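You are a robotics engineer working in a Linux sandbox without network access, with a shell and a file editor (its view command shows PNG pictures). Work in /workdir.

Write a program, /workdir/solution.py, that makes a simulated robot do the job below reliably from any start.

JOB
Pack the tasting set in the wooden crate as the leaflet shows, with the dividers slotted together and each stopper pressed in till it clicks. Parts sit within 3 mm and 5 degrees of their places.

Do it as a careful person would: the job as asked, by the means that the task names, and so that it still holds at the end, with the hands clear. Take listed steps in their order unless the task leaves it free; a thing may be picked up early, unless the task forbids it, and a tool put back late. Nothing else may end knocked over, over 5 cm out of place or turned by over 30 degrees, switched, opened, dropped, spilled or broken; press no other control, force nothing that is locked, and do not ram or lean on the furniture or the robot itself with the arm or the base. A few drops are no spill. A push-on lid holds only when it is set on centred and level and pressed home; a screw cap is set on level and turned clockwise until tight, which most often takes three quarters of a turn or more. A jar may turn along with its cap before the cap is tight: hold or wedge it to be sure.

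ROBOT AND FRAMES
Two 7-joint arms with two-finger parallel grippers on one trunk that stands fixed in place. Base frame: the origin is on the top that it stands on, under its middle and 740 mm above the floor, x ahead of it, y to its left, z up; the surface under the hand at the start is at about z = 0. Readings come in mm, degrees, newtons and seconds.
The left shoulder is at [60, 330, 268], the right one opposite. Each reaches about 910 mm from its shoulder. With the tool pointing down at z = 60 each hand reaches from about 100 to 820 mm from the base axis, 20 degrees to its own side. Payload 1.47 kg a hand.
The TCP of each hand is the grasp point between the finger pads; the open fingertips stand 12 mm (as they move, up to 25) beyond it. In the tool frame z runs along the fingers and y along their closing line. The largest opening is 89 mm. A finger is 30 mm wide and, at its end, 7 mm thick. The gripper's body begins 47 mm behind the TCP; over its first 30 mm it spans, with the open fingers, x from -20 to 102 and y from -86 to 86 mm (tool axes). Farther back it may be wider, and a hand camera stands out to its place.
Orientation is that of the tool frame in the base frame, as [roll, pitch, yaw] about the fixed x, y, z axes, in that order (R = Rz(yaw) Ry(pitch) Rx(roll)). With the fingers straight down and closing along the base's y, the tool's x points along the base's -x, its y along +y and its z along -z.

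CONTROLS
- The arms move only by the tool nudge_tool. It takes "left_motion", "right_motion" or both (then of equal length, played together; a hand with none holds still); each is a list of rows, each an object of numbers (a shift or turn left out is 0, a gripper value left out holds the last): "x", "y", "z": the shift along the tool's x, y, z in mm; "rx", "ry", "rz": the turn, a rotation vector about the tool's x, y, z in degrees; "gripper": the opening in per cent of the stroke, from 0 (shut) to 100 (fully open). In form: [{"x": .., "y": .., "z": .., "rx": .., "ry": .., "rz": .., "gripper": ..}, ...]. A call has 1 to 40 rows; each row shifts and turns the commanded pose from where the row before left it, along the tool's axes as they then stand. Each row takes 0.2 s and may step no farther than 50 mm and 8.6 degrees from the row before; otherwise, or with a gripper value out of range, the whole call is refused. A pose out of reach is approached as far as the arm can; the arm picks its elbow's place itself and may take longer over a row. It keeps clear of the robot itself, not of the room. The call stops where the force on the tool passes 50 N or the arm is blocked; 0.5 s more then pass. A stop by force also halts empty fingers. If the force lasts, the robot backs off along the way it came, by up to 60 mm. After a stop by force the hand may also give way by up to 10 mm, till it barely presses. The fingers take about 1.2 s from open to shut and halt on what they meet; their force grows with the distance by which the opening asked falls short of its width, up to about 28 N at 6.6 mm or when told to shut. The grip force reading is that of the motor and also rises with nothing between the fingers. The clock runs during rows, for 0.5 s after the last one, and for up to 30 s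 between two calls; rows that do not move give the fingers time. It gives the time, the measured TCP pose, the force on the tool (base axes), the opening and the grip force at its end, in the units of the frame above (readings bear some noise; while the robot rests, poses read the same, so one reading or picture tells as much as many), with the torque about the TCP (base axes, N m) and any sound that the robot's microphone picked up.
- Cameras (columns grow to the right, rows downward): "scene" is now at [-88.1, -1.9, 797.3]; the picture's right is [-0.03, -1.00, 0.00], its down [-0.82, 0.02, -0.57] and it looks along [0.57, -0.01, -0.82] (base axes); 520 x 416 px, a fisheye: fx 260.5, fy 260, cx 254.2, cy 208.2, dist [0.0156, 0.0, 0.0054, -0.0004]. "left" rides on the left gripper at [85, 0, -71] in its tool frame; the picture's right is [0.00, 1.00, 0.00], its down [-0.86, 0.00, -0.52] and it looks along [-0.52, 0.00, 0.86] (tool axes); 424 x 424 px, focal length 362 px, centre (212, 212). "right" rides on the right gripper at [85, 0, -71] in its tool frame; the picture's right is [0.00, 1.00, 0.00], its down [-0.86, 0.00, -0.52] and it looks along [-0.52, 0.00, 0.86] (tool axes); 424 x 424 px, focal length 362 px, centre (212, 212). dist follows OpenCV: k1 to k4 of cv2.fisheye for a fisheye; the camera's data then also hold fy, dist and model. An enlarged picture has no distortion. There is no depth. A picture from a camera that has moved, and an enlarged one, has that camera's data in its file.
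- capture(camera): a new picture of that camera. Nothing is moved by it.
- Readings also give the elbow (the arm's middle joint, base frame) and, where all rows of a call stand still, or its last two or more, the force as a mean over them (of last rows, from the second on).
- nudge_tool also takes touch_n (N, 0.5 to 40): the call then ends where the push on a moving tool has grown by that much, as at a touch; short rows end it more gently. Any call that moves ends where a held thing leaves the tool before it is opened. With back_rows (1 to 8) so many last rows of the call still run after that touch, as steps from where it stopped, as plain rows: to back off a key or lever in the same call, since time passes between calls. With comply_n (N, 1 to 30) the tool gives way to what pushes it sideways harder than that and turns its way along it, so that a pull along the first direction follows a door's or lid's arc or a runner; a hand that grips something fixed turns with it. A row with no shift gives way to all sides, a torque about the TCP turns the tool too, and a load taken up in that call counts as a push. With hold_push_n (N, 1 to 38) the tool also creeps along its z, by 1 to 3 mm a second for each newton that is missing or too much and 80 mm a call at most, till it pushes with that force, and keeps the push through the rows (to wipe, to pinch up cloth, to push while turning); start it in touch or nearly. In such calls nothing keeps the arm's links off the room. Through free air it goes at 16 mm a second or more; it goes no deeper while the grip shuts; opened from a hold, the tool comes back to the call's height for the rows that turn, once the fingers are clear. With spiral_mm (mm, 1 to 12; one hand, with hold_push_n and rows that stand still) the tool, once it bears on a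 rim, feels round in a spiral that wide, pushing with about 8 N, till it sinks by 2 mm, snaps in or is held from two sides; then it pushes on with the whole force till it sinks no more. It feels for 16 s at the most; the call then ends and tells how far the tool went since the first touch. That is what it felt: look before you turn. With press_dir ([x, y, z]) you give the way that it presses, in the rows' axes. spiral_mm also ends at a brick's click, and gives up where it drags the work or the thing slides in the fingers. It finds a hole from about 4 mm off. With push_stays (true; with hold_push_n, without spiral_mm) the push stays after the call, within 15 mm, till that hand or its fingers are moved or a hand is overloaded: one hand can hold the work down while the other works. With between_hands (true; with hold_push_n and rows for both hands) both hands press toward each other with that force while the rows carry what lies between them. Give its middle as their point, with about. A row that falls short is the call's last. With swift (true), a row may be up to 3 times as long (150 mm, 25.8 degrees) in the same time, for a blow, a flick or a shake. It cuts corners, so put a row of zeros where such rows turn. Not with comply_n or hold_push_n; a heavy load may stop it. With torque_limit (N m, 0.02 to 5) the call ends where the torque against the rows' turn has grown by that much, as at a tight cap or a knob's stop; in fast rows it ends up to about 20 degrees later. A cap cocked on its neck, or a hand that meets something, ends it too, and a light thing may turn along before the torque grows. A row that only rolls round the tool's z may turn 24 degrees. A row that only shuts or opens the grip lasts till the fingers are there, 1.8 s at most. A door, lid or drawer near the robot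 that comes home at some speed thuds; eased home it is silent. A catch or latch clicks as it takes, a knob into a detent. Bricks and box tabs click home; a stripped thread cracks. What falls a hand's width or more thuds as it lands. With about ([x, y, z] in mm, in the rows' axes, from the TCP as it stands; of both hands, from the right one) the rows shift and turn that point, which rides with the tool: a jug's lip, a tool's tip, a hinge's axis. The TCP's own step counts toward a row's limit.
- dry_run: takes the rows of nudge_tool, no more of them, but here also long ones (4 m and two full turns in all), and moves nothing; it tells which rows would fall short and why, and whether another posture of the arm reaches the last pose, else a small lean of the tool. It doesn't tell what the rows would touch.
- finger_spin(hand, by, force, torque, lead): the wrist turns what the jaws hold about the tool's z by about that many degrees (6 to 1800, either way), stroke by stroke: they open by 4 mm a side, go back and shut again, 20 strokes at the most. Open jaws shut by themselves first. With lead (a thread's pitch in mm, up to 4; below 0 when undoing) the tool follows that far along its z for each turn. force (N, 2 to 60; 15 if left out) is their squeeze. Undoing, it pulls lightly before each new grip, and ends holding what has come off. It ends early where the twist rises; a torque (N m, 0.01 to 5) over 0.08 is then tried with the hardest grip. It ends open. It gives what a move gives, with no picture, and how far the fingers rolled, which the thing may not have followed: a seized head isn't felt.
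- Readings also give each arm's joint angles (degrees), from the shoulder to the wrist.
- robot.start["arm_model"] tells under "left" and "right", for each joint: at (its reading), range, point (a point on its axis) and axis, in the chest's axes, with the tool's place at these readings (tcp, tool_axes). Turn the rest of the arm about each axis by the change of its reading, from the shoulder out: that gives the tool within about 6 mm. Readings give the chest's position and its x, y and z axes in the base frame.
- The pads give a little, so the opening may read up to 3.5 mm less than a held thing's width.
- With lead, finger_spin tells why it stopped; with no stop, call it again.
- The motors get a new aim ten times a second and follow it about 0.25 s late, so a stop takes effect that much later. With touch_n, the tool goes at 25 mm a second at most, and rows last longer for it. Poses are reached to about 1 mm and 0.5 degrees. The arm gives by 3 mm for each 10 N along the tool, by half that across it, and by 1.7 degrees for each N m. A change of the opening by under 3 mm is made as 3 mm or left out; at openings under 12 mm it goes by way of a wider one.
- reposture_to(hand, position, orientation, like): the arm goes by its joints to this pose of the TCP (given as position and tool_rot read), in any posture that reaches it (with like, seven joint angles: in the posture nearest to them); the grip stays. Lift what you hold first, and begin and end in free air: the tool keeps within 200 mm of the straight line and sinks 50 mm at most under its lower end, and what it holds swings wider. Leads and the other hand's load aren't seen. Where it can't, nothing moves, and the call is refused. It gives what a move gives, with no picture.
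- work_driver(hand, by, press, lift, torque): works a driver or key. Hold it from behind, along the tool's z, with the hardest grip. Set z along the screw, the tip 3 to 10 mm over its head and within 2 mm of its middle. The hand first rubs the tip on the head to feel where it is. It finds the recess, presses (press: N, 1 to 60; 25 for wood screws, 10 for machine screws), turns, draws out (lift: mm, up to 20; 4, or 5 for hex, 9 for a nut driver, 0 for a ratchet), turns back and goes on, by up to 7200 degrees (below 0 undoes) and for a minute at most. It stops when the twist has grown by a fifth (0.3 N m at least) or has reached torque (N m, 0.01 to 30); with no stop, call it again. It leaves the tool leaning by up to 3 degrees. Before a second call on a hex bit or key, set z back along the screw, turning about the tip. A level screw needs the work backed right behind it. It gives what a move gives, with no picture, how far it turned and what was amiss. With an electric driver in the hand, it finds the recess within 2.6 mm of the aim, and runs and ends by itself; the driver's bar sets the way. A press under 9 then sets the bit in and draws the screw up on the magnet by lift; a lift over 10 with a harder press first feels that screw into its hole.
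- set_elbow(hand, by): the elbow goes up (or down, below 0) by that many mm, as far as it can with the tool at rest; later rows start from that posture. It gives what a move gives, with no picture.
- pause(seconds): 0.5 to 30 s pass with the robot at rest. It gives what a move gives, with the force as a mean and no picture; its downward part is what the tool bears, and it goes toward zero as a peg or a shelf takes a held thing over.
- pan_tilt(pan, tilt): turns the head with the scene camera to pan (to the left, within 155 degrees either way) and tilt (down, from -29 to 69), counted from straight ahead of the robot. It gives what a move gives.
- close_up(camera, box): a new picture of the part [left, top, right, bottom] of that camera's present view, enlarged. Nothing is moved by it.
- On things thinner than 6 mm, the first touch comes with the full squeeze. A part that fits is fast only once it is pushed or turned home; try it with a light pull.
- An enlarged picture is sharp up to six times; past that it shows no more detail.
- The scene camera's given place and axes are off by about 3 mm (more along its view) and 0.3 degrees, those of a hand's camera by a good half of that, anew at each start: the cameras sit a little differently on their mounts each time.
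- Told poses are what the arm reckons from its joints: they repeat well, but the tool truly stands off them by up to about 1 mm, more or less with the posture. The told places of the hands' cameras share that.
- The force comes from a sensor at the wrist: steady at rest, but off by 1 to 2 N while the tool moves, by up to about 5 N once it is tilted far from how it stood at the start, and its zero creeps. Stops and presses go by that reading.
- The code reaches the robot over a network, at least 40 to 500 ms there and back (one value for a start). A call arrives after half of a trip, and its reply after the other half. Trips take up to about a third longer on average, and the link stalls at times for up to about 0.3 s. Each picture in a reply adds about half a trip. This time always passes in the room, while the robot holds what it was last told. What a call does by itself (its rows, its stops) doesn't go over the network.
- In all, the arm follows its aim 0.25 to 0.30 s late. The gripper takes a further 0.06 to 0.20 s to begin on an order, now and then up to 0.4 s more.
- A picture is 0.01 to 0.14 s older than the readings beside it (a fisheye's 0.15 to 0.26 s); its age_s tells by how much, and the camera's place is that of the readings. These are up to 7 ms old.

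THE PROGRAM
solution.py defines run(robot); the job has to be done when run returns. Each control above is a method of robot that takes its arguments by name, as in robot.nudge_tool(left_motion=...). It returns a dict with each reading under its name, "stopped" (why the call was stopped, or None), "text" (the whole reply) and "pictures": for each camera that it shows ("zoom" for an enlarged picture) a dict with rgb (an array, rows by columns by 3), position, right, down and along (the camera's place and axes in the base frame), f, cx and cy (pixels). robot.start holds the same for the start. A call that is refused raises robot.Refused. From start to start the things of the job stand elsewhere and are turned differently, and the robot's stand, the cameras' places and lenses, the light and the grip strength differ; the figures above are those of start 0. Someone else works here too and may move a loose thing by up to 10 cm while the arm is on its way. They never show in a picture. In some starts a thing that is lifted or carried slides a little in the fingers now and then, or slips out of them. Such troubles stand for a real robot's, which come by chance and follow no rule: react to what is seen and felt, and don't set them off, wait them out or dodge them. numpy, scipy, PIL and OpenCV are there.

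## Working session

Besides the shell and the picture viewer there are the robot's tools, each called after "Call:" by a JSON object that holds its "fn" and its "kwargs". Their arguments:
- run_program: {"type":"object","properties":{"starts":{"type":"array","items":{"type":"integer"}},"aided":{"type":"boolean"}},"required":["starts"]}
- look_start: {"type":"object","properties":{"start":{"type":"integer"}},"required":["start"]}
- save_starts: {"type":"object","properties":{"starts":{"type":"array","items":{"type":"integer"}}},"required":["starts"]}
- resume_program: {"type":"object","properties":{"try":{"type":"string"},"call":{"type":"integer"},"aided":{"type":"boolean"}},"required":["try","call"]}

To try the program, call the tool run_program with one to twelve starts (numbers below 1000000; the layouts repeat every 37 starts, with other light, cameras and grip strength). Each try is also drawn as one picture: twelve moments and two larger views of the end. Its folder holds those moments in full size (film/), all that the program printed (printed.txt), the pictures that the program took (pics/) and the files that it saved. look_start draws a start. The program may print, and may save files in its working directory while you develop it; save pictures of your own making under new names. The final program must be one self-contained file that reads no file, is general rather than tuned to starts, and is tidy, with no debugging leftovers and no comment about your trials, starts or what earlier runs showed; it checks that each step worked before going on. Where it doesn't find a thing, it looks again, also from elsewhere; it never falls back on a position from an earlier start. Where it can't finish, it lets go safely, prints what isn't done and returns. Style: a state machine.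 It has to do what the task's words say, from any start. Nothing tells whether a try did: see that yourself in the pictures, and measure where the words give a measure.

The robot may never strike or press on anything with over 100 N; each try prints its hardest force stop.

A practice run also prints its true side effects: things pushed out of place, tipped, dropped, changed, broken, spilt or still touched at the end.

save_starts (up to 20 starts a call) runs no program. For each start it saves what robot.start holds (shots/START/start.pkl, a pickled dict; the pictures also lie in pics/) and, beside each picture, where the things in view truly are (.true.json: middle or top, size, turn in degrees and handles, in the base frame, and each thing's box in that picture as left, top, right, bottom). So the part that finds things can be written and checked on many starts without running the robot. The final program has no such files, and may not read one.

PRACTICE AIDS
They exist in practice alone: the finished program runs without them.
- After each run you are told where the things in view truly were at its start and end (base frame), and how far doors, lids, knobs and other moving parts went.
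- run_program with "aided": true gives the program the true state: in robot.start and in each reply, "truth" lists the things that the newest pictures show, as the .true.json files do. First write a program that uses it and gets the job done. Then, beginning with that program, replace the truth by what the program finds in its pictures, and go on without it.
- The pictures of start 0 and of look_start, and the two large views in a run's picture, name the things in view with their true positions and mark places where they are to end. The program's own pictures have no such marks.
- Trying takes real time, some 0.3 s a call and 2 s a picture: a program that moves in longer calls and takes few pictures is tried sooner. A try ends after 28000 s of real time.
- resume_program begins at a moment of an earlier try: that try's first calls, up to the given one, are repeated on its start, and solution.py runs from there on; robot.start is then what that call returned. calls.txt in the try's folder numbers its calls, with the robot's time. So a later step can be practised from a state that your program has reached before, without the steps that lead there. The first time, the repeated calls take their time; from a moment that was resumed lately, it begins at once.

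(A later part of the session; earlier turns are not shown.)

```bash
cd /workdir; cat src/a_*.py src/b_*.py src/c_*.py
```

```text
"""Packs the tasting set in the wooden crate, as the leaflet shows.

The program is a state machine (class Job, at the end). Things are found by fitting their
known shapes to the pictures, every grasp is planned against a model of the table, and each
step is checked by sight and by feel before the next one begins.
Lengths are in mm, in the robot's base frame; angles are in radians unless said otherwise.
"""
import math
from collections import Counter
from copy import copy
from dataclasses import dataclass, replace

import cv2
import numpy as np
from scipy.spatial import cKDTree
from scipy.spatial.transform import Rotation

# ---------------------------------------------------------------- geometry

X, Y, Z = np.eye(3)
rad = math.radians


def unit(v):
    return v / np.maximum(np.linalg.norm(v, axis=-1, keepdims=True), 1e-9)


def dot(a, b):
    return (a * b).sum(-1)


def dist(a, b=0.0):
    return float(np.linalg.norm(np.subtract(a, b)))


def wrap(angle):
    return (angle + math.pi) % (2 * math.pi) - math.pi


def turn(rotvec):
    """Rotation matrices of rotation vectors (..., 3)."""
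    v = np.asarray(rotvec, float)
    return Rotation.from_rotvec(v.reshape(-1, 3)).as_matrix().reshape(v.shape[:-1] + (3, 3))


def rotvec(matrix):
    m = np.asarray(matrix)
    return Rotation.from_matrix(m.reshape(-1, 3, 3)).as_rotvec().reshape(m.shape[:-1])


def about_z(angle):
    return turn(np.multiply.outer(angle, Z))


def heading(angle):
    return np.stack([np.cos(angle), np.sin(angle), np.zeros_like(angle)], -1)


def between(a, b):
    """The least rotation that takes direction a to direction b."""
    axis = np.cross(a, b)
    return turn(unit(axis) * math.atan2(dist(axis), a @ b))


@dataclass
class Pose:
    p: np.ndarray
    R: np.ndarray

    def __matmul__(self, other):
        return Pose(self.p + self.R @ other.p, self.R @ other.R)

    def inverse(self):
        return Pose(-self.R.T @ self.p, self.R.T)

    def out(self, points):
        """Points of this frame, in the frame around it."""
        return np.asarray(points, float) @ self.R.T + self.p

    def into(self, points):
        return (np.asarray(points, float) - self.p) @ self.R

    def shifted(self, shift):
        return Pose(self.p + shift, self.R)

    def at_height(self, z):
        return self.shifted((z - self.p[2]) * Z)

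    def towards(self, other, part):
        return Pose(self.p + part * (other.p - self.p), self.R @ turn(part * rotvec(self.R.T @ other.R)))

    def angle_to(self, other):
        return dist(rotvec(self.R.T @ other.R))

    @property
    def yaw(self):
        return math.atan2(self.R[1, 0], self.R[0, 0])


def flat_pose(x, y, z, yaw):
    return Pose(np.array([x, y, z], float), about_z(yaw))


def box_distance(points, half):
    """How far points lie outside a box around the origin; inside it, below zero."""
    outside = np.abs(points) - half
    return np.linalg.norm(outside.clip(0), axis=-1) + outside.max(-1).clip(None, 0)


def maximise(score, start, spread, rounds=8, size=80):
    """Cross-entropy search; score takes a batch of parameter rows. Gives the best row and its score."""
    rng = np.random.default_rng(0)
    best, mean = np.array(start, float), np.array(start, float)
    spread = np.array(spread, float)
    cover, top = np.eye(len(spread)), -np.inf
    for _ in range(rounds):
        steps = rng.standard_normal((size, len(spread))) @ np.linalg.cholesky(cover).T
        rows = np.vstack([best, mean, mean + steps * spread])
        values = score(rows)
        order = np.argsort(-values)
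        best, top = rows[order[0]], values[order[0]]
        elite = rows[order[:max(8, size // 6)]]
        steps = (elite - mean) / np.maximum(spread, 1e-9)
        cover = 0.25 * cover + 0.75 * steps.T @ steps / len(elite) + 1e-9 * np.eye(len(spread))
        mean = elite.mean(0)
    return best, float(top)


# ---------------------------------------------------------------- pictures

WOOD_HUE = np.array([0.22, -0.38])      # log(R/G) and log(B/G) of the table top in white light
COLOURS = ("orange", "green", "blue")   # the crate's rows, from the front
TINTS = {"orange": (-0.15, 1.0, 0.0), "green": (-0.15, -0.9, -0.3), "blue": (-0.15, -0.5, 0.7), "brown": (-0.5, 0.6, 0.3)}


def ramp(value, low, high):
    return np.clip((value - low) / (high - low), 0, 1)


def log_colour(rgb, blur):
    """Channels: brightness, log(R/G), log(B/G)."""
    L = np.log(cv2.GaussianBlur(rgb.astype(np.float32), (0, 0), blur) + 6)
    return np.dstack([L.mean(2), L[..., 0] - L[..., 1], L[..., 2] - L[..., 1]])


def colour_cast(rgb):
    """How far the table's colour in a picture is from its colour in white light."""
    hue = log_colour(rgb, 2.0)[..., 1:].reshape(-1, 2)
    centre = WOOD_HUE
    for reach in (0.22, 0.15, 0.1, 0.1):
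        near = np.linalg.norm(hue - centre, axis=1) < reach
        if near.sum() > 500:
            centre = np.median(hue[near], axis=0)
    return centre - WOOD_HUE


class View:
    """A picture with its camera; maps of it are worked out when they are first needed."""

    def __init__(self, picture, cast=(0.0, 0.0)):
        self.rgb, self.cast, self.maps = picture["rgb"], np.float32(cast), {}
        self.pose = Pose(np.array(picture["position"], float),
                         np.column_stack([picture["right"], picture["down"], picture["along"]]))
        self.f, self.centre = picture["f"], np.array([picture["cx"], picture["cy"]], float)
        self.fisheye = picture["dist"] if picture.get("model") == "fisheye" else None
        self.free = np.ones(self.rgb.shape[:2], np.float32)    # 0 where the robot hides the view

    def project(self, points):
        q = self.pose.into(points)
        if self.fisheye is None:
            return self.centre + self.f * q[..., :2] / np.maximum(q[..., 2:], 1.0)
        r = np.linalg.norm(q[..., :2], axis=-1, keepdims=True)
        angle = np.arctan2(r, q[..., 2:])
        angle = angle * (1 + sum(k * angle ** (2 * i + 2) for i, k in enumerate(self.fisheye)))
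        return self.centre + self.f * angle * q[..., :2] / np.maximum(r, 1e-9)

    def on_level(self, pixels, z):
        """Where the rays of these pixels meet the height z."""
        q = (np.asarray(pixels, float) - self.centre) / self.f
        ray = np.concatenate([q, np.ones_like(q[..., :1])], -1) @ self.pose.R.T
        return self.pose.p + ray * (z - self.pose.p[2]) / np.minimum(ray[..., 2:], -1e-3)

    def pixel_size(self, point):
        return max(self.pose.into(point)[2], 1.0) / self.f

    @staticmethod
    def read(image, pixels, border=cv2.BORDER_CONSTANT):
        """The image's values at pixels (..., 2), interpolated."""
        flat = np.float32(pixels).reshape(-1, 2) - 0.5
        padded = np.pad(flat, ((0, -len(flat) % 1024), (0, 0))).reshape(-1, 1024, 2)
        values = cv2.remap(image, padded, None, cv2.INTER_LINEAR, borderMode=border)
        return values.reshape((-1,) + image.shape[2:])[:len(flat)].reshape(pixels.shape[:-1] + image.shape[2:])

    def at(self, image, points):
        return self.read(image, self.project(points))

    def cached(self, key, make):
        if key not in self.maps:
            self.maps[key] = make()
        return self.maps[key]

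    def colour(self, blur=0.8):
        return self.cached(("colour", blur), lambda: log_colour(self.rgb, blur) - np.float32([0, *self.cast]))

    def mask(self, name):
        """How much each pixel (0 to 1) looks like that material."""
        def make():
            light, red, blue = cv2.split(self.colour())
            if name == "blue":
                return ramp(blue - 0.6 * red, 0.17, 0.37) * ramp(blue, 0.1, 0.2) * ramp(light, 3.0, 3.3)
            if name == "green":
                return ramp(np.minimum(-red - 0.6 * blue - 0.1, -2 * red + 0.05), 0.08, 0.3) * ramp(-blue, -0.05, 0.1)
            if name == "orange":
                return ramp(np.maximum(red + blue, red - 0.48), -0.08, 0.0) * ramp(red, 0.1, 0.2) * ramp(-blue, 0.05, 0.15)
            if name == "brown":
                around = cv2.resize(cv2.medianBlur(np.uint8(40 * light[::4, ::4]), 25), light.shape[::-1]) / np.float32(40)
                return (ramp(red + blue + 0.3 * np.clip(around - light - 0.2, 0, 0.7), -0.06, 0.01)
                        * ramp(red, 0.06, 0.13) * ramp(-red, -0.6, -0.5) * ramp(-blue, -0.05, 0.03))
            if name == "cork":
                speckle = cv2.GaussianBlur(np.abs(self.colour(0.5)[..., 0] - self.colour(1.6)[..., 0]), (0, 0), 1.5)
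                return ramp(speckle - np.median(speckle), 0.005, 0.06)
            if name == "yellow":
                return ramp(-blue, 0.6, 0.75) * ramp(-red, -0.36, -0.28) * ramp(red, -0.02, 0.06)
            return ramp(blue - red, -0.45, -0.28)    # grey
        return self.cached(name, make)

    def tint(self, name, blur):
        """A map that rises wherever that colour lies over any background."""
        return self.cached((name, blur), lambda: self.colour(blur) @ np.float32(TINTS[name]))

    def sees(self, points):
        return self.at(self.free, points)

    def hide(self, points):
        """Mark the convex hull of these points as hidden."""
        points = points[self.pose.into(points)[:, 2] > 15]
        if len(points) > 2:
            corners = np.clip(self.project(points), -3000, 3000).astype(np.int32)
            cv2.fillConvexPoly(self.free, cv2.convexHull(corners), 0.0)

    def steps(self, image, points, normals, reach):
        """The image's step, from outside to inside, across edges at points with outward normals."""
        here = self.project(points)
        across = reach * unit(self.project(points + 0.5 * normals) - here)
        step = (self.read(image, here - across, cv2.BORDER_REPLICATE)
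                - self.read(image, here + across, cv2.BORDER_REPLICATE))
        seen = self.read(self.free, here)
        return step * (seen[..., None] if image.ndim == 3 else seen)


def line(a, b, normal, spacing):
    """Rows of a point and its outward normal along an edge from a to b."""
    a, b = np.array(a, float), np.array(b, float)
    count = max(2, round(dist(a, b) / spacing))
    points = a + np.outer((np.arange(count) + 0.5) / count, b - a)
    return np.hstack([points, np.tile(np.array(normal, float), (count, 1))])


def mirrored(edges, axis):
    flip = np.ones(6)
    flip[[axis, axis + 3]] = -1
    return np.vstack([edges, edges * flip])


def placed(edges, p, R):
    """Edge points and normals for a batch of poses."""
    return edges[:, :3] @ R.swapaxes(-1, -2) + p[..., None, :], edges[:, 3:] @ R.swapaxes(-1, -2)


def soft(step, scale):
    """A step, levelled off so that a few strong edges don't outweigh the rest."""
    return step / (np.abs(step) + scale)


def strength(step, scale=0.25):
    """The levelled size of a colour step."""
    return soft(np.sqrt(step[..., 0] ** 2 + 4 * (step[..., 1] ** 2 + step[..., 2] ** 2)), scale)


# ---------------------------------------------------------------- the robot's own shape

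SIDE = {"left": -1, "right": 1}
JOINT_LOW = np.radians([-175, -116, -175, -3, -175, -95, -175])
JOINT_HIGH = np.radians([175, 118, 175, 181, 175, 178, 175])
STROKE = 88.8
CAMERA_AT = np.array([85.3, 0.0, -70.6])     # in the tool frame
CAMERA_DIP = rad(58.84)                      # below level, with the tool pointing down
FINGERS_DOWN = np.diag([-1.0, 1.0, -1.0])


def tool_down(yaw, lean=0.0):
    return about_z(yaw) @ turn(lean * Y) @ FINGERS_DOWN


def shoulder(hand):
    return np.array([60.0, -330.0 * SIDE[hand], 268.0])


def forward(hand, q):
    """TCP, tool axes, joint places and joint axes for joint angles (..., 7)."""
    links = [shoulder(hand), (0, 0, 0), (0, 0, 293), (52.5, 0, 0), (-77.5, 0, 342.5), (0, 0, 0), (-76, 0, 97)]
    R = np.broadcast_to(np.eye(3), q.shape[:-1] + (3, 3))
    p, places, axes = 0.0, [], []
    for i, link in enumerate(links):
        axis = Y if i % 2 else SIDE[hand] * Z
        p = p + R @ np.array(link, float)
        places.append(p)
        axes.append(R @ axis)
        R = R @ turn(q[..., i, None] * axis)
    return p + 149.8 * R[..., 2], R * [-1, -1, 1], np.stack(places, -2), np.stack(axes, -2)


def joint_margin(q):
    return np.minimum(q - JOINT_LOW, JOINT_HIGH - q).min(-1)


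def follow(hand, q, p, R, steps=8):
    """The joints that a straight move to (p, R) ends in, kept off their limits, and how far it falls short."""
    p0, R0, _, _ = forward(hand, q)
    swing = rotvec(R @ R0.swapaxes(-1, -2))
    for part in [*np.linspace(0, 1, steps + 1)[1:], 1, 1, 1]:
        tcp, tool, places, axes = forward(hand, q)
        error = np.concatenate([p0 + part * (p - p0) - tcp,
                                300 * rotvec(turn(part * swing) @ R0 @ tool.swapaxes(-1, -2))], -1)
        J = np.concatenate([np.cross(axes, tcp[..., None, :] - places), 300 * axes], -1)
        solver = J @ np.linalg.inv(J.swapaxes(-1, -2) @ J + 60 * np.eye(6))
        relief = np.clip(q, JOINT_LOW + rad(18), JOINT_HIGH - rad(18)) - q
        step = relief + (solver @ (error - (relief[..., None, :] @ J)[..., 0, :])[..., None])[..., 0]
        step *= np.minimum(1, 0.5 / np.abs(step).max(-1, keepdims=True).clip(1e-9))
        q = np.clip(q + step, JOINT_LOW + rad(2), JOINT_HIGH - rad(2))
    return q, np.linalg.norm(error, axis=-1)


def posture(hand, p, R, flipped=False):
    """An elbow-up posture for tool poses, and how far it falls short. With the wrist flipped, it reaches nearer in."""
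    reach = p - 200 * R[..., 2] - shoulder(hand)
    azimuth = np.arctan2(reach[..., 1], reach[..., 0])
    yaw = np.arctan2(-R[..., 1, 0] - R[..., 0, 1], R[..., 1, 1] - R[..., 0, 0])
    seed = np.radians([80, -25, -80, 140, 150, -45, 15] if flipped else [0, -25, 0, 125, 0, 80, 180])
    q = np.broadcast_to(seed, azimuth.shape + (7,)).copy()
    q[..., 0] += SIDE[hand] * azimuth
    q[..., 6] = wrap(q[..., 6] + SIDE[hand] * (azimuth - yaw)).clip(-rad(165), rad(165))
    return follow(hand, q, p, R, 10)


def is_flipped(q):
    return abs(q[4]) > rad(125)


def tip_reach(gap):
    """How far the fingertips stand beyond the TCP."""
    return math.sqrt(55 ** 2 - (35.5 - (STROKE - gap) / 2) ** 2) - 30.3


def box_points(xs, ys, zs, spacing):
    """Points on the faces of a box."""
    ticks = [np.linspace(a, b, max(2, math.ceil(abs(b - a) / spacing) + 1)) for a, b in (xs, ys, zs)]
    grid = np.stack(np.meshgrid(*ticks, indexing="ij"), -1)
    face = np.ones(grid.shape[:3], bool)
    face[1:-1, 1:-1, 1:-1] = False
    return grid[face]


def balls(points, radius=0.0):
    return np.column_stack([points, np.broadcast_to(radius, len(points))])


def finger_parts(gap):
    """The convex parts of one finger, each as balls (x, y, z, radius) in the tool frame."""
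    y, tip = gap / 2, tip_reach(gap)
    elbow = [np.interp(gap, [0, 44, STROKE], v) for v in ([46, 64, 79], [-45, -53, -70])]
    link = [(x, *yz) for yz in np.linspace((y + 11, tip - 46), elbow, 7) for x in (-4, 4)]
    return [balls(box_points((-15.5, 15.5), (y, y + 7), (tip - 43, tip), 8)),
            balls(box_points((-9, 9), (y + 7, y + 13.5), (tip - 43, tip - 10), 9)),
            balls(link, 7.5)]


def finger_balls(gap):
    finger = np.vstack(finger_parts(gap))
    return np.vstack([finger, finger * [1, -1, 1, 1]])


def hand_balls(gap):
    body = [(x * w, y, z, 10) for z, w in ((-57, 13), (-80, 17), (-105, 21), (-135, 24))
            for x in (-1, 1) for y in (-41, -20, 0, 20, 41)]
    back = [(-41, y, z, 11) for y in (-9, 9) for z in (-93, -112)]
    camera = [(96, 0, -84, 20), (75, 0, -101, 8), (55, 0, -114, 8)]
    wrist = [(0, 0, z, 44) for z in (-170, -205, -245)] + [(0, y, -172, 13) for y in (-48, 48)]
    return np.vstack([finger_balls(gap), body, back, camera, wrist])


def arm_balls(hand, q):
    """Balls along the forearm and wrist for postures (..., 7)."""
    places = forward(hand, q)[2]
    elbow, wrist, flange = places[..., 3, :], places[..., 4, :], places[..., 6, :]
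    centres = np.stack([elbow + t * (wrist - elbow) for t in (0, 0.3, 0.55, 0.8, 1)] + [(wrist + flange) / 2], -2)
    return centres, np.array([85, 80, 75, 70, 65, 50.0])


def hide_robot(view, joints, tools, gaps, own=None):
    """Mark what the arms, the fingers and the head's mast hide in a view."""
    around = unit(box_points((-1, 1), (-1, 1), (-1, 1), 1))

    def capsule(a, b, radius):
        for t in np.linspace(0, 1, 5)[:-1]:
            view.hide(np.vstack([a + (b - a) * s + radius * around for s in (t, t + 0.25)]))
    view.hide(box_points((-100, 82), (-32, 32), (85, 125), 200))
    view.hide(np.vstack([53 * heading(np.linspace(0, 6.3, 16)) + z * Z for z in (0, 60)]))
    capsule(np.array([-20.0, 0, 110]), np.array([-90.0, 0, 520]), 22)
    for hand in SIDE:
        places, axes = forward(hand, joints[hand])[2:]
        foot = shoulder(hand) * [1, 1, 0]
        view.hide(np.vstack([foot + r * heading(np.linspace(0, 6.3, 16)) + z * Z for r, z in ((66, 0), (56, 230))]))
        capsule(places[1] - 55 * axes[1], places[1] + 55 * axes[1], 68)
        capsule(places[1], places[3], 85)
        for part in finger_parts(gaps[hand]):
            for flip in (1, -1):
                hull = (part[:, None, :3] + (part[:, None, 3:] + 0.4) * around).reshape(-1, 3)
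                view.hide(tools[hand].out(hull * [1, flip, 1]))
        if hand != own:
            capsule(places[3], places[4], 80)
            capsule(places[4], tools[hand].out([0, 0, -95]), 62)
            capsule(tools[hand].out([30, 0, -125]), tools[hand].out([96, 0, -84]), 20)


def calibrate_mount(views):
    """The shift of a hand's camera, found from the outline of its open fingers. Views are in the tool frame."""
    y = STROKE / 2
    edges = mirrored(np.vstack([line((11, y + 0.7, 12), (-10, y + 0.7, 12), (0, -0.7, 0.7), 1.2),
                                line((-15, y + 0.2, 6), (-15, y + 0.25, -15), (-0.7, -0.7, 0), 1.2),
                                line((16, y + 6.7, 9), (16, y + 6.7, 2), Y, 0.6),
                                line((14.2, y + 3, 11.5), (14.2, y + 6, 11.5), Z, 0.2)]), 1)

    def score(shifts, blur):
        points, total = edges[:, :3] - shifts[:, None], 0
        for view in views:
            step = view.steps(view.colour(blur), points, edges[:, 3:], 1.3 * blur + 0.3)
            total = total + (strength(step, 0.4) - 0.5 * soft(step[..., 0], 0.4)).mean(1)
        return total / len(views)
    shift, _ = maximise(lambda s: score(s, 2.5), [0, 0, 0], [1.8] * 3, 7, 200)
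    return maximise(lambda s: score(s, 0.8), shift, [0.4] * 3)
```

```bash
cd /workdir; cat src/d_*.py src/e_*.py
```

```text
# ---------------------------------------------------------------- crate, mat, leaflet and stand

MAT_HALF, MAT_TOP = np.array([400.0, 150.0]), 9.0
CRATE_HALF, CRATE_INSIDE = np.array([122.5, 92.0]), np.array([112.5, 84.0])
CRATE_HEIGHT, CRATE_FLOOR, PITCH = 52.0, 6.0, 57.0
RIM, FLOOR = MAT_TOP + CRATE_HEIGHT, MAT_TOP + CRATE_FLOOR
STAND_HALF, STAND_HEIGHT, STAND_PITCH = np.array([76.0, 15.0]), 15.0, 55.0
LEAFLET_HALF_WIDTH, LEAFLET_LENGTH, LEAFLET_SLOPE = 210.0, 297.0, rad(59)
LEAFLET_UP = np.array([0, math.cos(LEAFLET_SLOPE), math.sin(LEAFLET_SLOPE)])


def rectangle(half, z, spacing, outward=1):
    """Its edges; the short sides are sampled more densely, so that they count about as much as the long ones."""
    a, b = half
    return np.vstack([mirrored(line((-a, b, z), (a, b, z), outward * Y, spacing), 1),
                      mirrored(line((a, -b, z), (a, b, z), outward * X, spacing * max(b / a, 0.35)), 0)])


def flat_poses(rows, z):
    """Places and turns for rows of x, y and yaw."""
    return np.column_stack([rows[:, :2], np.full(len(rows), z)]), about_z(rows[:, 2])


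def grid_search(score, xs, ys, yaws):
    rows = np.stack(np.meshgrid(xs, ys, yaws), -1).reshape(-1, 3)
    values = np.concatenate([score(part) for part in np.array_split(rows, len(rows) // 4000 + 1)])
    return rows[values.argmax()]


def reach_for(view, point, mm):
    """A blur and an edge reach, in pixels, for detail of about this size."""
    blur = min((0.8, 1.6, 3.2, 6.4), key=lambda b: abs(math.log(b * 1.5 * view.pixel_size(point) / mm)))
    return blur, 1.5 * blur


def grey_steps(views, edges, p, R, mm):
    """How much greyer than their surround these outlines are."""
    points, normals = placed(edges, p, R)
    total = 0
    for view in views:
        blur, reach = reach_for(view, p[0], mm)
        image = view.cached(("grey", blur), lambda: cv2.GaussianBlur(view.mask("grey"), (0, 0), blur))
        total = total + view.steps(image, points, normals, reach).mean(1)
    return total / len(views)


def bright_steps(views, edges, p, R, mm):
    """How clearly these edges show as those of a bright, flat top."""
    points, normals = placed(edges, p, R)
    total = 0
    for view in views:
        blur, reach = reach_for(view, p[0], mm)
        step = view.steps(view.colour(blur), points, normals, reach)
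        total = total + (0.5 * strength(step) + 0.5 * soft(step[..., 0], 0.25)).mean(1)
    return total / len(views)


def fit_flat(score, start, z, sizes, arm):
    """Fit x, y and yaw from coarse to fine; arm is the thing's half length."""
    for mm in sizes:
        start, value = maximise(lambda rows: score(*flat_poses(rows, z), mm), start, [mm, mm, mm / arm], 6, 60)
    return flat_pose(start[0], start[1], z, start[2]), value


def as_row(pose):
    return [pose.p[0], pose.p[1], pose.yaw]


MAT_EDGES = rectangle(MAT_HALF, MAT_TOP, 40)
CRATE_EDGES = np.vstack([rectangle(CRATE_HALF, CRATE_HEIGHT, 6), rectangle(CRATE_INSIDE, CRATE_HEIGHT, 6, -1)])
STAND_EDGES = rectangle(STAND_HALF, STAND_HEIGHT, 5)
LEAFLET_EDGES = np.vstack([line((-LEAFLET_HALF_WIDTH, 0, 3), (LEAFLET_HALF_WIDTH, 0, 3), -LEAFLET_UP, 20),
                           mirrored(line(LEAFLET_HALF_WIDTH * X, LEAFLET_HALF_WIDTH * X + 200 * LEAFLET_UP, X, 10), 0)])


def fit_crate(views, guess, sizes=(2.5, 0.8), edges=CRATE_EDGES):
    """The crate's frame, and the score of the part of its edges that is in view."""
    pose, value = fit_flat(lambda p, R, mm: bright_steps(views, edges, p, R, mm), as_row(guess), MAT_TOP, sizes, 100)
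    return pose, value / max(np.mean([view.sees(pose.out(edges[:, :3])) for view in views]), 0.1)


def find_crate(views):
    """The crate's frame: x runs along its rows to the leaflet's right, y to the back row."""
    row = grid_search(lambda rows: bright_steps(views, CRATE_EDGES[::5], *flat_poses(rows, MAT_TOP), 6),
                      np.arange(200, 520, 8), np.arange(-220, 300, 8), np.radians(np.arange(-160, 20, 6)))
    return fit_crate(views, flat_pose(row[0], row[1], MAT_TOP, row[2]), (4, 1.5))


def find_mat(views):
    row = grid_search(lambda rows: grey_steps(views, MAT_EDGES, *flat_poses(rows, 0), 10),
                      np.arange(200, 520, 10), np.arange(-220, 300, 10), np.radians(np.arange(-102, -77, 2)))
    return fit_mat(views, flat_pose(row[0], row[1], 0, row[2]))


def fit_mat(views, guess):
    return fit_flat(lambda p, R, mm: grey_steps(views, MAT_EDGES, p, R, mm), as_row(guess), 0, (5, 2), 300)


def find_leaflet(views, mat):
    """The frame at the middle of the leaning leaflet's lower edge, behind the mat."""
    def score(p, R, mm):
        return grey_steps(views, LEAFLET_EDGES, p, R, mm) + 0.5 * bright_steps(views, LEAFLET_EDGES, p, R, mm)
    x, y, _ = mat.out([0, MAT_HALF[1], 0])
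    row = grid_search(lambda rows: score(*flat_poses(rows, 0), 6), x + np.arange(-10, 80, 6),
                      y + np.arange(-100, 100, 6), mat.yaw + np.radians(np.arange(-12, 13, 2)))
    return fit_flat(score, row, 0, (4, 1.5), 200)


def find_stand(views, mat):
    """The wooden block with holes for the stoppers, near the mat's front edge."""
    def score(p, R, mm):
        return bright_steps(views, STAND_EDGES, p, R, mm) - 0.5 * grey_steps(views, STAND_EDGES, p, R, mm)
    x, y, _ = mat.out([0, -MAT_HALF[1], 0])
    row = grid_search(lambda rows: score(*flat_poses(rows, MAT_TOP), 4), x + np.arange(10, 46, 4),
                      y + np.arange(-120, 120, 4), mat.yaw + np.radians([-4, 0, 4]))
    return fit_flat(score, row, MAT_TOP, (3, 1), 70)


def stand_holes(stand):
    return stand.out([(x, 0, STAND_HEIGHT) for x in (-STAND_PITCH, 0, STAND_PITCH)])


def register(views, crate, mat):
    """The correction of the scene camera's pose that makes it agree with the hand cameras."""
    eye = views[0].pose
    sigma = np.array([3, 3, 4, rad(0.3), rad(0.3), rad(0.3)])

    def score(rows, mm):
        R = eye.R @ turn(-rows[:, 3:]) @ eye.R.T
        moved = [((R @ (pose.p - eye.out(rows[:, :3]))[..., None])[..., 0] + eye.p, R @ pose.R)
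                 for pose in (crate, mat)]
        return (bright_steps(views, CRATE_EDGES, *moved[0], mm) + grey_steps(views, MAT_EDGES, *moved[1], mm)
                - 0.002 * ((rows / sigma) ** 2).sum(1))
    row, _ = maximise(lambda rows: score(rows, 4), np.zeros(6), sigma, 8, 150)
    row, _ = maximise(lambda rows: score(rows, 1.5), row, 0.4 * sigma, 10, 150)
    return eye @ Pose(row[:3], turn(row[3:])) @ eye.inverse()


# ---------------------------------------------------------------- glasses, bottles and stoppers

class Shape:
    """A solid of revolution. Heights count from its middle; its outline runs from the foot to the top."""

    def __init__(self, name, outline, rings, spacing, stances, cork=0.0):
        self.name, self.stances = name, stances      # the middle's height and the axis's rise as it may rest
        outline = np.array(outline, float)
        self.half = outline[-1, 0] / 2
        self.outline = outline - [self.half, 0]
        self.radius, self.coloured_from = outline[:, 1].max(), cork - self.half - 0.1
        closed = np.vstack([(-self.half, 0), self.outline, (self.half, 0)])
        faces = unit(np.diff(closed, axis=0) * [1, -1])[:, ::-1]     # outward normals, as (axial, radial)
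        bands = [(a + (b - a) * (i + 0.5) / n, face, dist(a, b) / n) for a, b, face in zip(closed, closed[1:], faces)
                 for n in [max(1, round(dist(a, b) / spacing))] for i in range(n)]
        skin = [(*self.ring(h, r, angle), *self.ring(*face, angle), 2 * math.pi * r * width / count)
                for k, ((h, r), face, width) in enumerate(bands) for count in [max(3, round(6.3 * r / spacing))]
                for angle in 2 * math.pi * (np.arange(count) + k / 2) / count]
        self.skin = np.array(skin)                   # point, normal, area
        self.coloured = self.skin[:, 2] > self.coloured_from
        self.flanks = np.array([(a + (b - a) * t).tolist() + [*face, dist(a, b) / n]
                                for a, b, face in zip(closed, closed[1:], faces) if face[1] > 0.5
                                for n in [max(1, round(2 * dist(a, b) / spacing))] for t in (np.arange(n) + 0.5) / n])
        self.corners = [(*closed[i], faces[i - 1], faces[i], weight) for i, weight in rings]

    @staticmethod
    def ring(height, radius, angle):
        return radius * math.cos(angle), radius * math.sin(angle), height

    def radius_at(self, height):
        return np.interp(height, *self.outline.T)

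    def distance(self, height, radius):
        """Roughly how far points lie outside it."""
        side = radius - self.radius_at(height)
        for h, r in self.outline:
            side = np.minimum(side, np.hypot(radius - r, height - h))
        end = np.abs(height) - self.half
        return np.hypot(side.clip(0), end.clip(0)) + np.maximum(side, end).clip(None, 0)


UP = math.pi / 2
CORK_LENGTH = 13.0
GOOD_FIT = 0.38      # the edge score of a solid that is surely there
SEEN_FIT = 0.25      # and of one that is seen where it was expected
GLASS = Shape("glass", [(0, 18), (60, 22)], [(1, 0.6), (2, 1.5)], 10, [(30, UP), (20, rad(3.8)), (30, -UP)])
BOTTLE = Shape("bottle", [(0, 22), (56, 22), (65, 18.5), (75, 10), (90, 10), (90.5, 11.5), (95, 11.5)],
               [(1, 0.7), (7, 2.0)], 11, [(47.5, UP), (22, 0.0)])
STOPPER = Shape("stopper", [(0, 7), (CORK_LENGTH, 7), (CORK_LENGTH + 0.01, 12), (22.8, 12), (24, 10.8)],
                [(3, 1.0), (4, 1.5), (5, 1.5)], 4, [(12, UP), (12, 0.0), (11, rad(21)), (12, -UP)], CORK_LENGTH)


def frames(axes):
    """Rotation matrices whose z axes are these."""
    x = unit(np.cross(axes, [0.61, 0.79, 0.03]))
    return np.stack([x, np.cross(axes, x), axes], -1)


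@dataclass(eq=False)
class Solid:
    shape: Shape
    colour: str
    p: np.ndarray        # its middle
    axis: np.ndarray     # from its foot to its top
    fit: float = 0.0     # how well it lay on the edges in the pictures

    def __str__(self):
        return self.shape.name if self.shape is STOPPER else f"{self.colour} {self.shape.name}"

    def moved(self, pose):
        return replace(self, p=pose.out(self.p), axis=pose.R @ self.axis)

    def along(self, height):
        return self.p + np.multiply.outer(height, self.axis)

    def skin(self):
        return Pose(self.p, frames(self.axis)).out(self.shape.skin[:, :3])

    def frames(self, reference):
        """The frames in which it looks the same; the first has its y axis level, or along the reference."""
        side = unit(np.cross(Z, self.axis)) if abs(self.axis[2]) < 0.9 else unit(reference - (reference @ self.axis) * self.axis)
        return np.column_stack([np.cross(side, self.axis), side, self.axis]) @ about_z(np.radians(np.arange(0, 360, 15)))

    def distance(self, points):
        height = (points - self.p) @ self.axis
        return self.shape.distance(height, np.linalg.norm(points - self.along(height), axis=-1))

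    @property
    def tilt(self):
        return math.acos(np.clip(self.axis[2], -1, 1))

    @property
    def lowest(self):
        h, r = self.shape.outline.T
        return float((self.p[2] + h * self.axis[2] - r * math.sin(self.tilt)).min())

    def silhouette(self, view, grow=0.0):
        """Its outline's filling, as a picture."""
        image = np.zeros(view.free.shape, np.uint8)
        frame, around = Pose(self.p, frames(self.axis)), heading(np.linspace(0, 2 * math.pi, 20))
        rings = [view.project(frame.out((r + grow) * around + h * (1 + grow / self.shape.half) * Z))
                 for h, r in self.shape.outline]
        if view.pose.into(self.p)[2] > 50:
            for pair in zip(rings, rings[1:]):
                cv2.fillConvexPoly(image, cv2.convexHull(np.vstack(pair).clip(-3000, 3000).astype(np.int32)), 1)
        return image > 0


def facing_skin(view, shape, p, axes):
    """For a batch of poses: pixels of the skin, and how much of the silhouette each one stands for."""
    R = frames(axes)
    towards = unit(view.pose.p - p)[:, None] @ R
    areas = shape.skin[:, 6] * dot(shape.skin[:, 3:6], towards).clip(0)
    for step in (3, 8, 14) if shape is STOPPER else ():
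        x, y, z = np.moveaxis(shape.skin[:, :3] + step * towards, -1, 0)
        areas *= (np.abs(z) > shape.half) | (np.hypot(x, y) > shape.radius_at(z) - 0.1)
    return view.project(shape.skin[:, :3] @ R.swapaxes(-1, -2) + p[:, None]), areas


def outline_edges(eye, shape, p, axes):
    """For a batch of poses: points, outward normals and lengths of the edges that show from the eye."""
    offset = eye - p
    height = dot(offset, axes)[:, None]
    near = unit(offset - height * axes + 1e-6)
    away = dot(offset, near)[:, None]
    side = np.cross(axes, near)

    def place(h, radial, cos, sin):
        return h[..., None] * axes[:, None] + radial[..., None] * (cos[..., None] * near[:, None] + sin[..., None] * side[:, None])
    parts = []
    h, r, axial, radial, length = shape.flanks.T
    cos = (r - (height - h) * axial / radial) / np.maximum(away, 1e-6)
    length = length * ramp(np.abs(cos), 1, 0.8) * (away / np.hypot(away, height)) ** (4 if shape is GLASS else 2)
    length = length * (h > shape.coloured_from)
    cos = cos.clip(-1, 1)
    for sin in (np.sqrt(1 - cos ** 2), -np.sqrt(1 - cos ** 2)):
        parts.append((place(h, r, cos, sin), place(axial, radial, cos, sin), length))
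    angle = np.linspace(0, 2 * math.pi, 24, endpoint=False)[None]
    cos, sin = np.cos(angle), np.sin(angle)
    for h, r, below, above, weight in shape.corners:
        front = [ramp((axial * (height - h) + radial * (away * cos - r)) / np.hypot(away, height), -0.05, 0.05)
                 for axial, radial in (below, above)]
        point = place(np.array(h), np.array(r), cos, sin)
        normal = unit(np.cross(place(np.array(0.0), np.array(1.0), -sin, cos), offset[:, None] - point))
        normal *= np.sign(dot(normal, place(*np.array(below + above), cos, sin)))[..., None]
        parts.append((point, normal, weight * r * 0.26 * np.abs(front[0] - front[1])))
        if shape is GLASS and h > 0:
            outward = normal * np.sign(dot(normal, place(np.array(0.0), np.array(1.0), cos, sin)))[..., None]
            steep = ramp(height / np.hypot(away, height), 0.75, 0.95)
            parts.append((point, outward, weight * r * 0.26 * front[0] * front[1] * steep))
    points, normals, lengths = (np.concatenate(part, 1) for part in zip(*parts))
    return points + p[:, None], normals, lengths


def edge_score(views, solid, p, axes, mm, floor):
    """How well outlines at these poses lie, above the floor, on edges of the solid's colour; close views count most."""
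    total = weight = 1e-6
    for view in views:
        points, normals, lengths = outline_edges(view.pose.p, solid.shape, p, axes)
        blur, reach = reach_for(view, solid.p, mm)
        lengths = lengths * (points[..., 2] > floor) / max(view.pixel_size(solid.p), 0.3)
        total = total + (lengths * soft(view.steps(view.tint(solid.colour, blur), points, normals, reach), 0.15)).sum(1)
        weight = weight + lengths[0] @ (0.2 + 0.8 * view.sees(points[0]))
    return total / weight


def area_score(views, images, shape, p, axes):
    """The sum of the images (a channel for colour, one for cork) over the silhouettes, in square mm."""
    total = 0
    for view, image in zip(views, images):
        pixels, areas = facing_skin(view, shape, p, axes)
        values = view.read(image, pixels)
        values = np.where(shape.coloured, values[..., 0], values[..., 1])
        clear = 1 if shape is STOPPER else 1.5 * areas / shape.skin[:, 6]      # glass seen at a slant shows no colour
        total = total + (areas * np.where(values < 0, clear * values, values)).sum(1)
    return total


def showing(view, solid):
    """The part of its silhouette that is in view, and the part of that which has its colour."""
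    pixels, areas = facing_skin(view, solid.shape, solid.p[None], solid.axis[None])
    areas = areas * solid.shape.coloured
    seen = areas * view.read(view.free, pixels)
    return seen.sum() / areas.sum(), (seen * view.read(view.mask(solid.colour), pixels)).sum() / max(seen.sum(), 1e-6)


def fit_solid(views, solid, shift, swing, sizes=(2.0, 0.7), floor=-10.0, pivot=None):
    """Fit a solid to its edges. It may shift by about each row of shift and swing by about each row of swing."""
    views = [view for view in views if showing(view, solid)[0] > 0.25]
    shift, swing = np.reshape(shift, (-1, 3)), np.reshape(swing, (-1, 3))
    pivot = solid.p if pivot is None else pivot

    def poses(rows):
        R = turn(rows[:, len(shift):] @ swing)
        return pivot + R @ (solid.p - pivot) + rows[:, :len(shift)] @ shift, R @ solid.axis
    row, value = np.zeros(len(shift) + len(swing)), 0.0
    for k, mm in enumerate(sizes if views else ()):
        row, value = maximise(lambda rows: edge_score(views, solid, *poses(rows), mm, floor) - 0.004 * (rows ** 2).sum(1),
                              row, np.full(len(row), 0.4 ** k), 4 + len(row) // 2, 20 + 8 * len(row))
    p, axis = poses(row[None])
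    return replace(solid, p=p[0], axis=axis[0]), value


def settle(views, solid, ground, spread=3.0):
    """Fit a solid that rests on something. One that stands is set squarely on the ground, unless it plainly leans."""
    square, square_value = None, -1.0
    if abs(solid.axis[2]) > math.cos(rad(7)):
        square, _ = fit_solid(views, solid, spread * np.eye(3)[:2], [], (2.0,))
        square = replace(square, p=np.append(square.p[:2], ground(square.p[None])[0] + solid.shape.half),
                         axis=np.sign(solid.axis[2]) * Z)
        square, square_value = fit_solid(views, square, 1.5 * np.eye(3)[:2], [], (1.2, 0.7))
        feet = square.p + 0.8 * solid.shape.radius * heading(np.arange(8) * math.pi / 4)
        if np.ptp(ground(feet)) < 1 and square_value > GOOD_FIT:
            return square, square_value
    free, value = fit_solid(views, solid, spread * np.diag([1, 1, 0.7]), rad(7) * frames(solid.axis).T[:2])
    return (square, square_value) if square_value > 0.87 * value else (free, value)


def track(views, solid, ground):
    """Fit a solid that rests as before, but may have shifted and turned a little."""
    floor = RIM if ground(solid.p[None])[0] == FLOOR and solid.shape is not STOPPER else -10.0
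    swing = [rad(6) * Z] if abs(solid.axis[2]) < 0.99 else []
    return fit_solid(views, solid, 3 * np.eye(3)[:2], swing, (3.0, 1.5, 0.7), floor)


def resting(rows, stance, ground):
    """Middles and axes for rows of x, y and yaw."""
    height, rise = stance
    return (np.column_stack([rows[:, :2], ground(rows, rise == UP) + height]),
            math.cos(rise) * heading(rows[:, 2]) + math.sin(rise) * Z)


class Finder:
    """Finds solids one by one, each time the one that explains most of the coloured pixels still left."""

    def __init__(self, views, ground, region):
        self.views, self.ground, self.region = views, ground, region
        self.left = [view.free.copy() for view in views]
        self.known = []

    def explain(self, solid, margin=1.5):
        self.known.append(solid)
        for view, left in zip(self.views, self.left):
            left[solid.silhouette(view, margin)] = 0

    def evidence(self, colour):
        images = []
        for view, left in zip(self.views, self.left):
            own = view.mask(colour)
            other = sum(view.mask(name) for name in COLOURS if name != colour) + 0.6 * view.mask("yellow")
            other = other.clip(0, 1) * (colour in COLOURS)
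            cork = (view.mask("cork") - 0.35) * (1 - own) - own if colour == "brown" else own
            images.append(left[..., None] * np.dstack([own - 0.7 * (1 - own) * (1 - other), cork]))
        return images

    def seeds(self, images, shape):
        """The places where most views agree on the colour."""
        step = shape.radius / 4
        low, high = self.region
        grid = np.stack(np.meshgrid(np.arange(low[0], high[0], step), np.arange(low[1], high[1], step), [0.0]), -1)[:, :, 0]
        grid[..., 2] = self.ground(grid.reshape(-1, 3)).reshape(grid.shape[:2]) + shape.radius + 2
        doubt = 0.15 if shape is STOPPER else 0.7
        votes = sum(view.at(image, grid)[..., 0].clip(-doubt) for view, image in zip(self.views, images))
        votes = cv2.GaussianBlur(votes, (0, 0), 2)
        peaks = (votes == cv2.dilate(votes, np.ones((9, 9)))) & (votes > 0.1)
        return grid[peaks][np.argsort(-votes[peaks])]

    def guesses(self, views, images, shape, colour, seed):
        """The best pose of each stance near a seed, with its score."""
        found = []
        for stance in shape.stances:
            def score(rows):
                return area_score(views, images, shape, *resting(rows, stance, self.ground))
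            lying = abs(stance[1]) < UP
            starts = np.array([(*seed[:2], yaw) for yaw in np.arange(16 if lying else 1) * math.pi / 8])
            start = starts[score(starts).argmax()]
            for flip in (0, math.pi) if lying else (0,):
                row, value = maximise(score, start + [0, 0, flip], [0.3 * shape.half] * 2 + [0.25], 5, 30)
                p, axis = resting(row[None], stance, self.ground)
                if all(other.distance(p)[0] > 0.5 * shape.radius for other in self.known):
                    found.append((value, Solid(shape, colour, p[0], axis[0])))
        return found

    def next(self, shapes, colour):
        """The best solid of these shapes and this colour, if there is one."""
        evidence = self.evidence(colour)
        for seed in self.seeds(evidence, shapes[0])[:4]:
            near = seed + 30 * heading(np.arange(4) * UP)
            chosen = [i for i, view in enumerate(self.views) if view.sees(near).any() or view.sees(seed[None]).any()]
            views, images = [self.views[i] for i in chosen], [evidence[i] for i in chosen]
            options = [option for shape in shapes for option in self.guesses(views, images, shape, colour, seed)]
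            options.sort(key=lambda option: -option[0])
            top, fits = options[0][0] if options else 0.0, []
            for area, guess in options[:4]:
                if area > 0.6 * max(top, guess.shape.radius ** 2):
                    solid, solid.fit = settle(views, guess, self.ground)
                    area = area_score(views, images, solid.shape, solid.p[None], solid.axis[None])[0]
                    doubt = (solid.shape is GLASS) * (0.25 if solid.axis[2] < -0.5 else 0.1)    # it fits inside a bottle
                    fits.append((solid.fit + area / top - doubt, solid))
            if fits:
                return max(fits, key=lambda fit: fit[0])[1]
        return None
```

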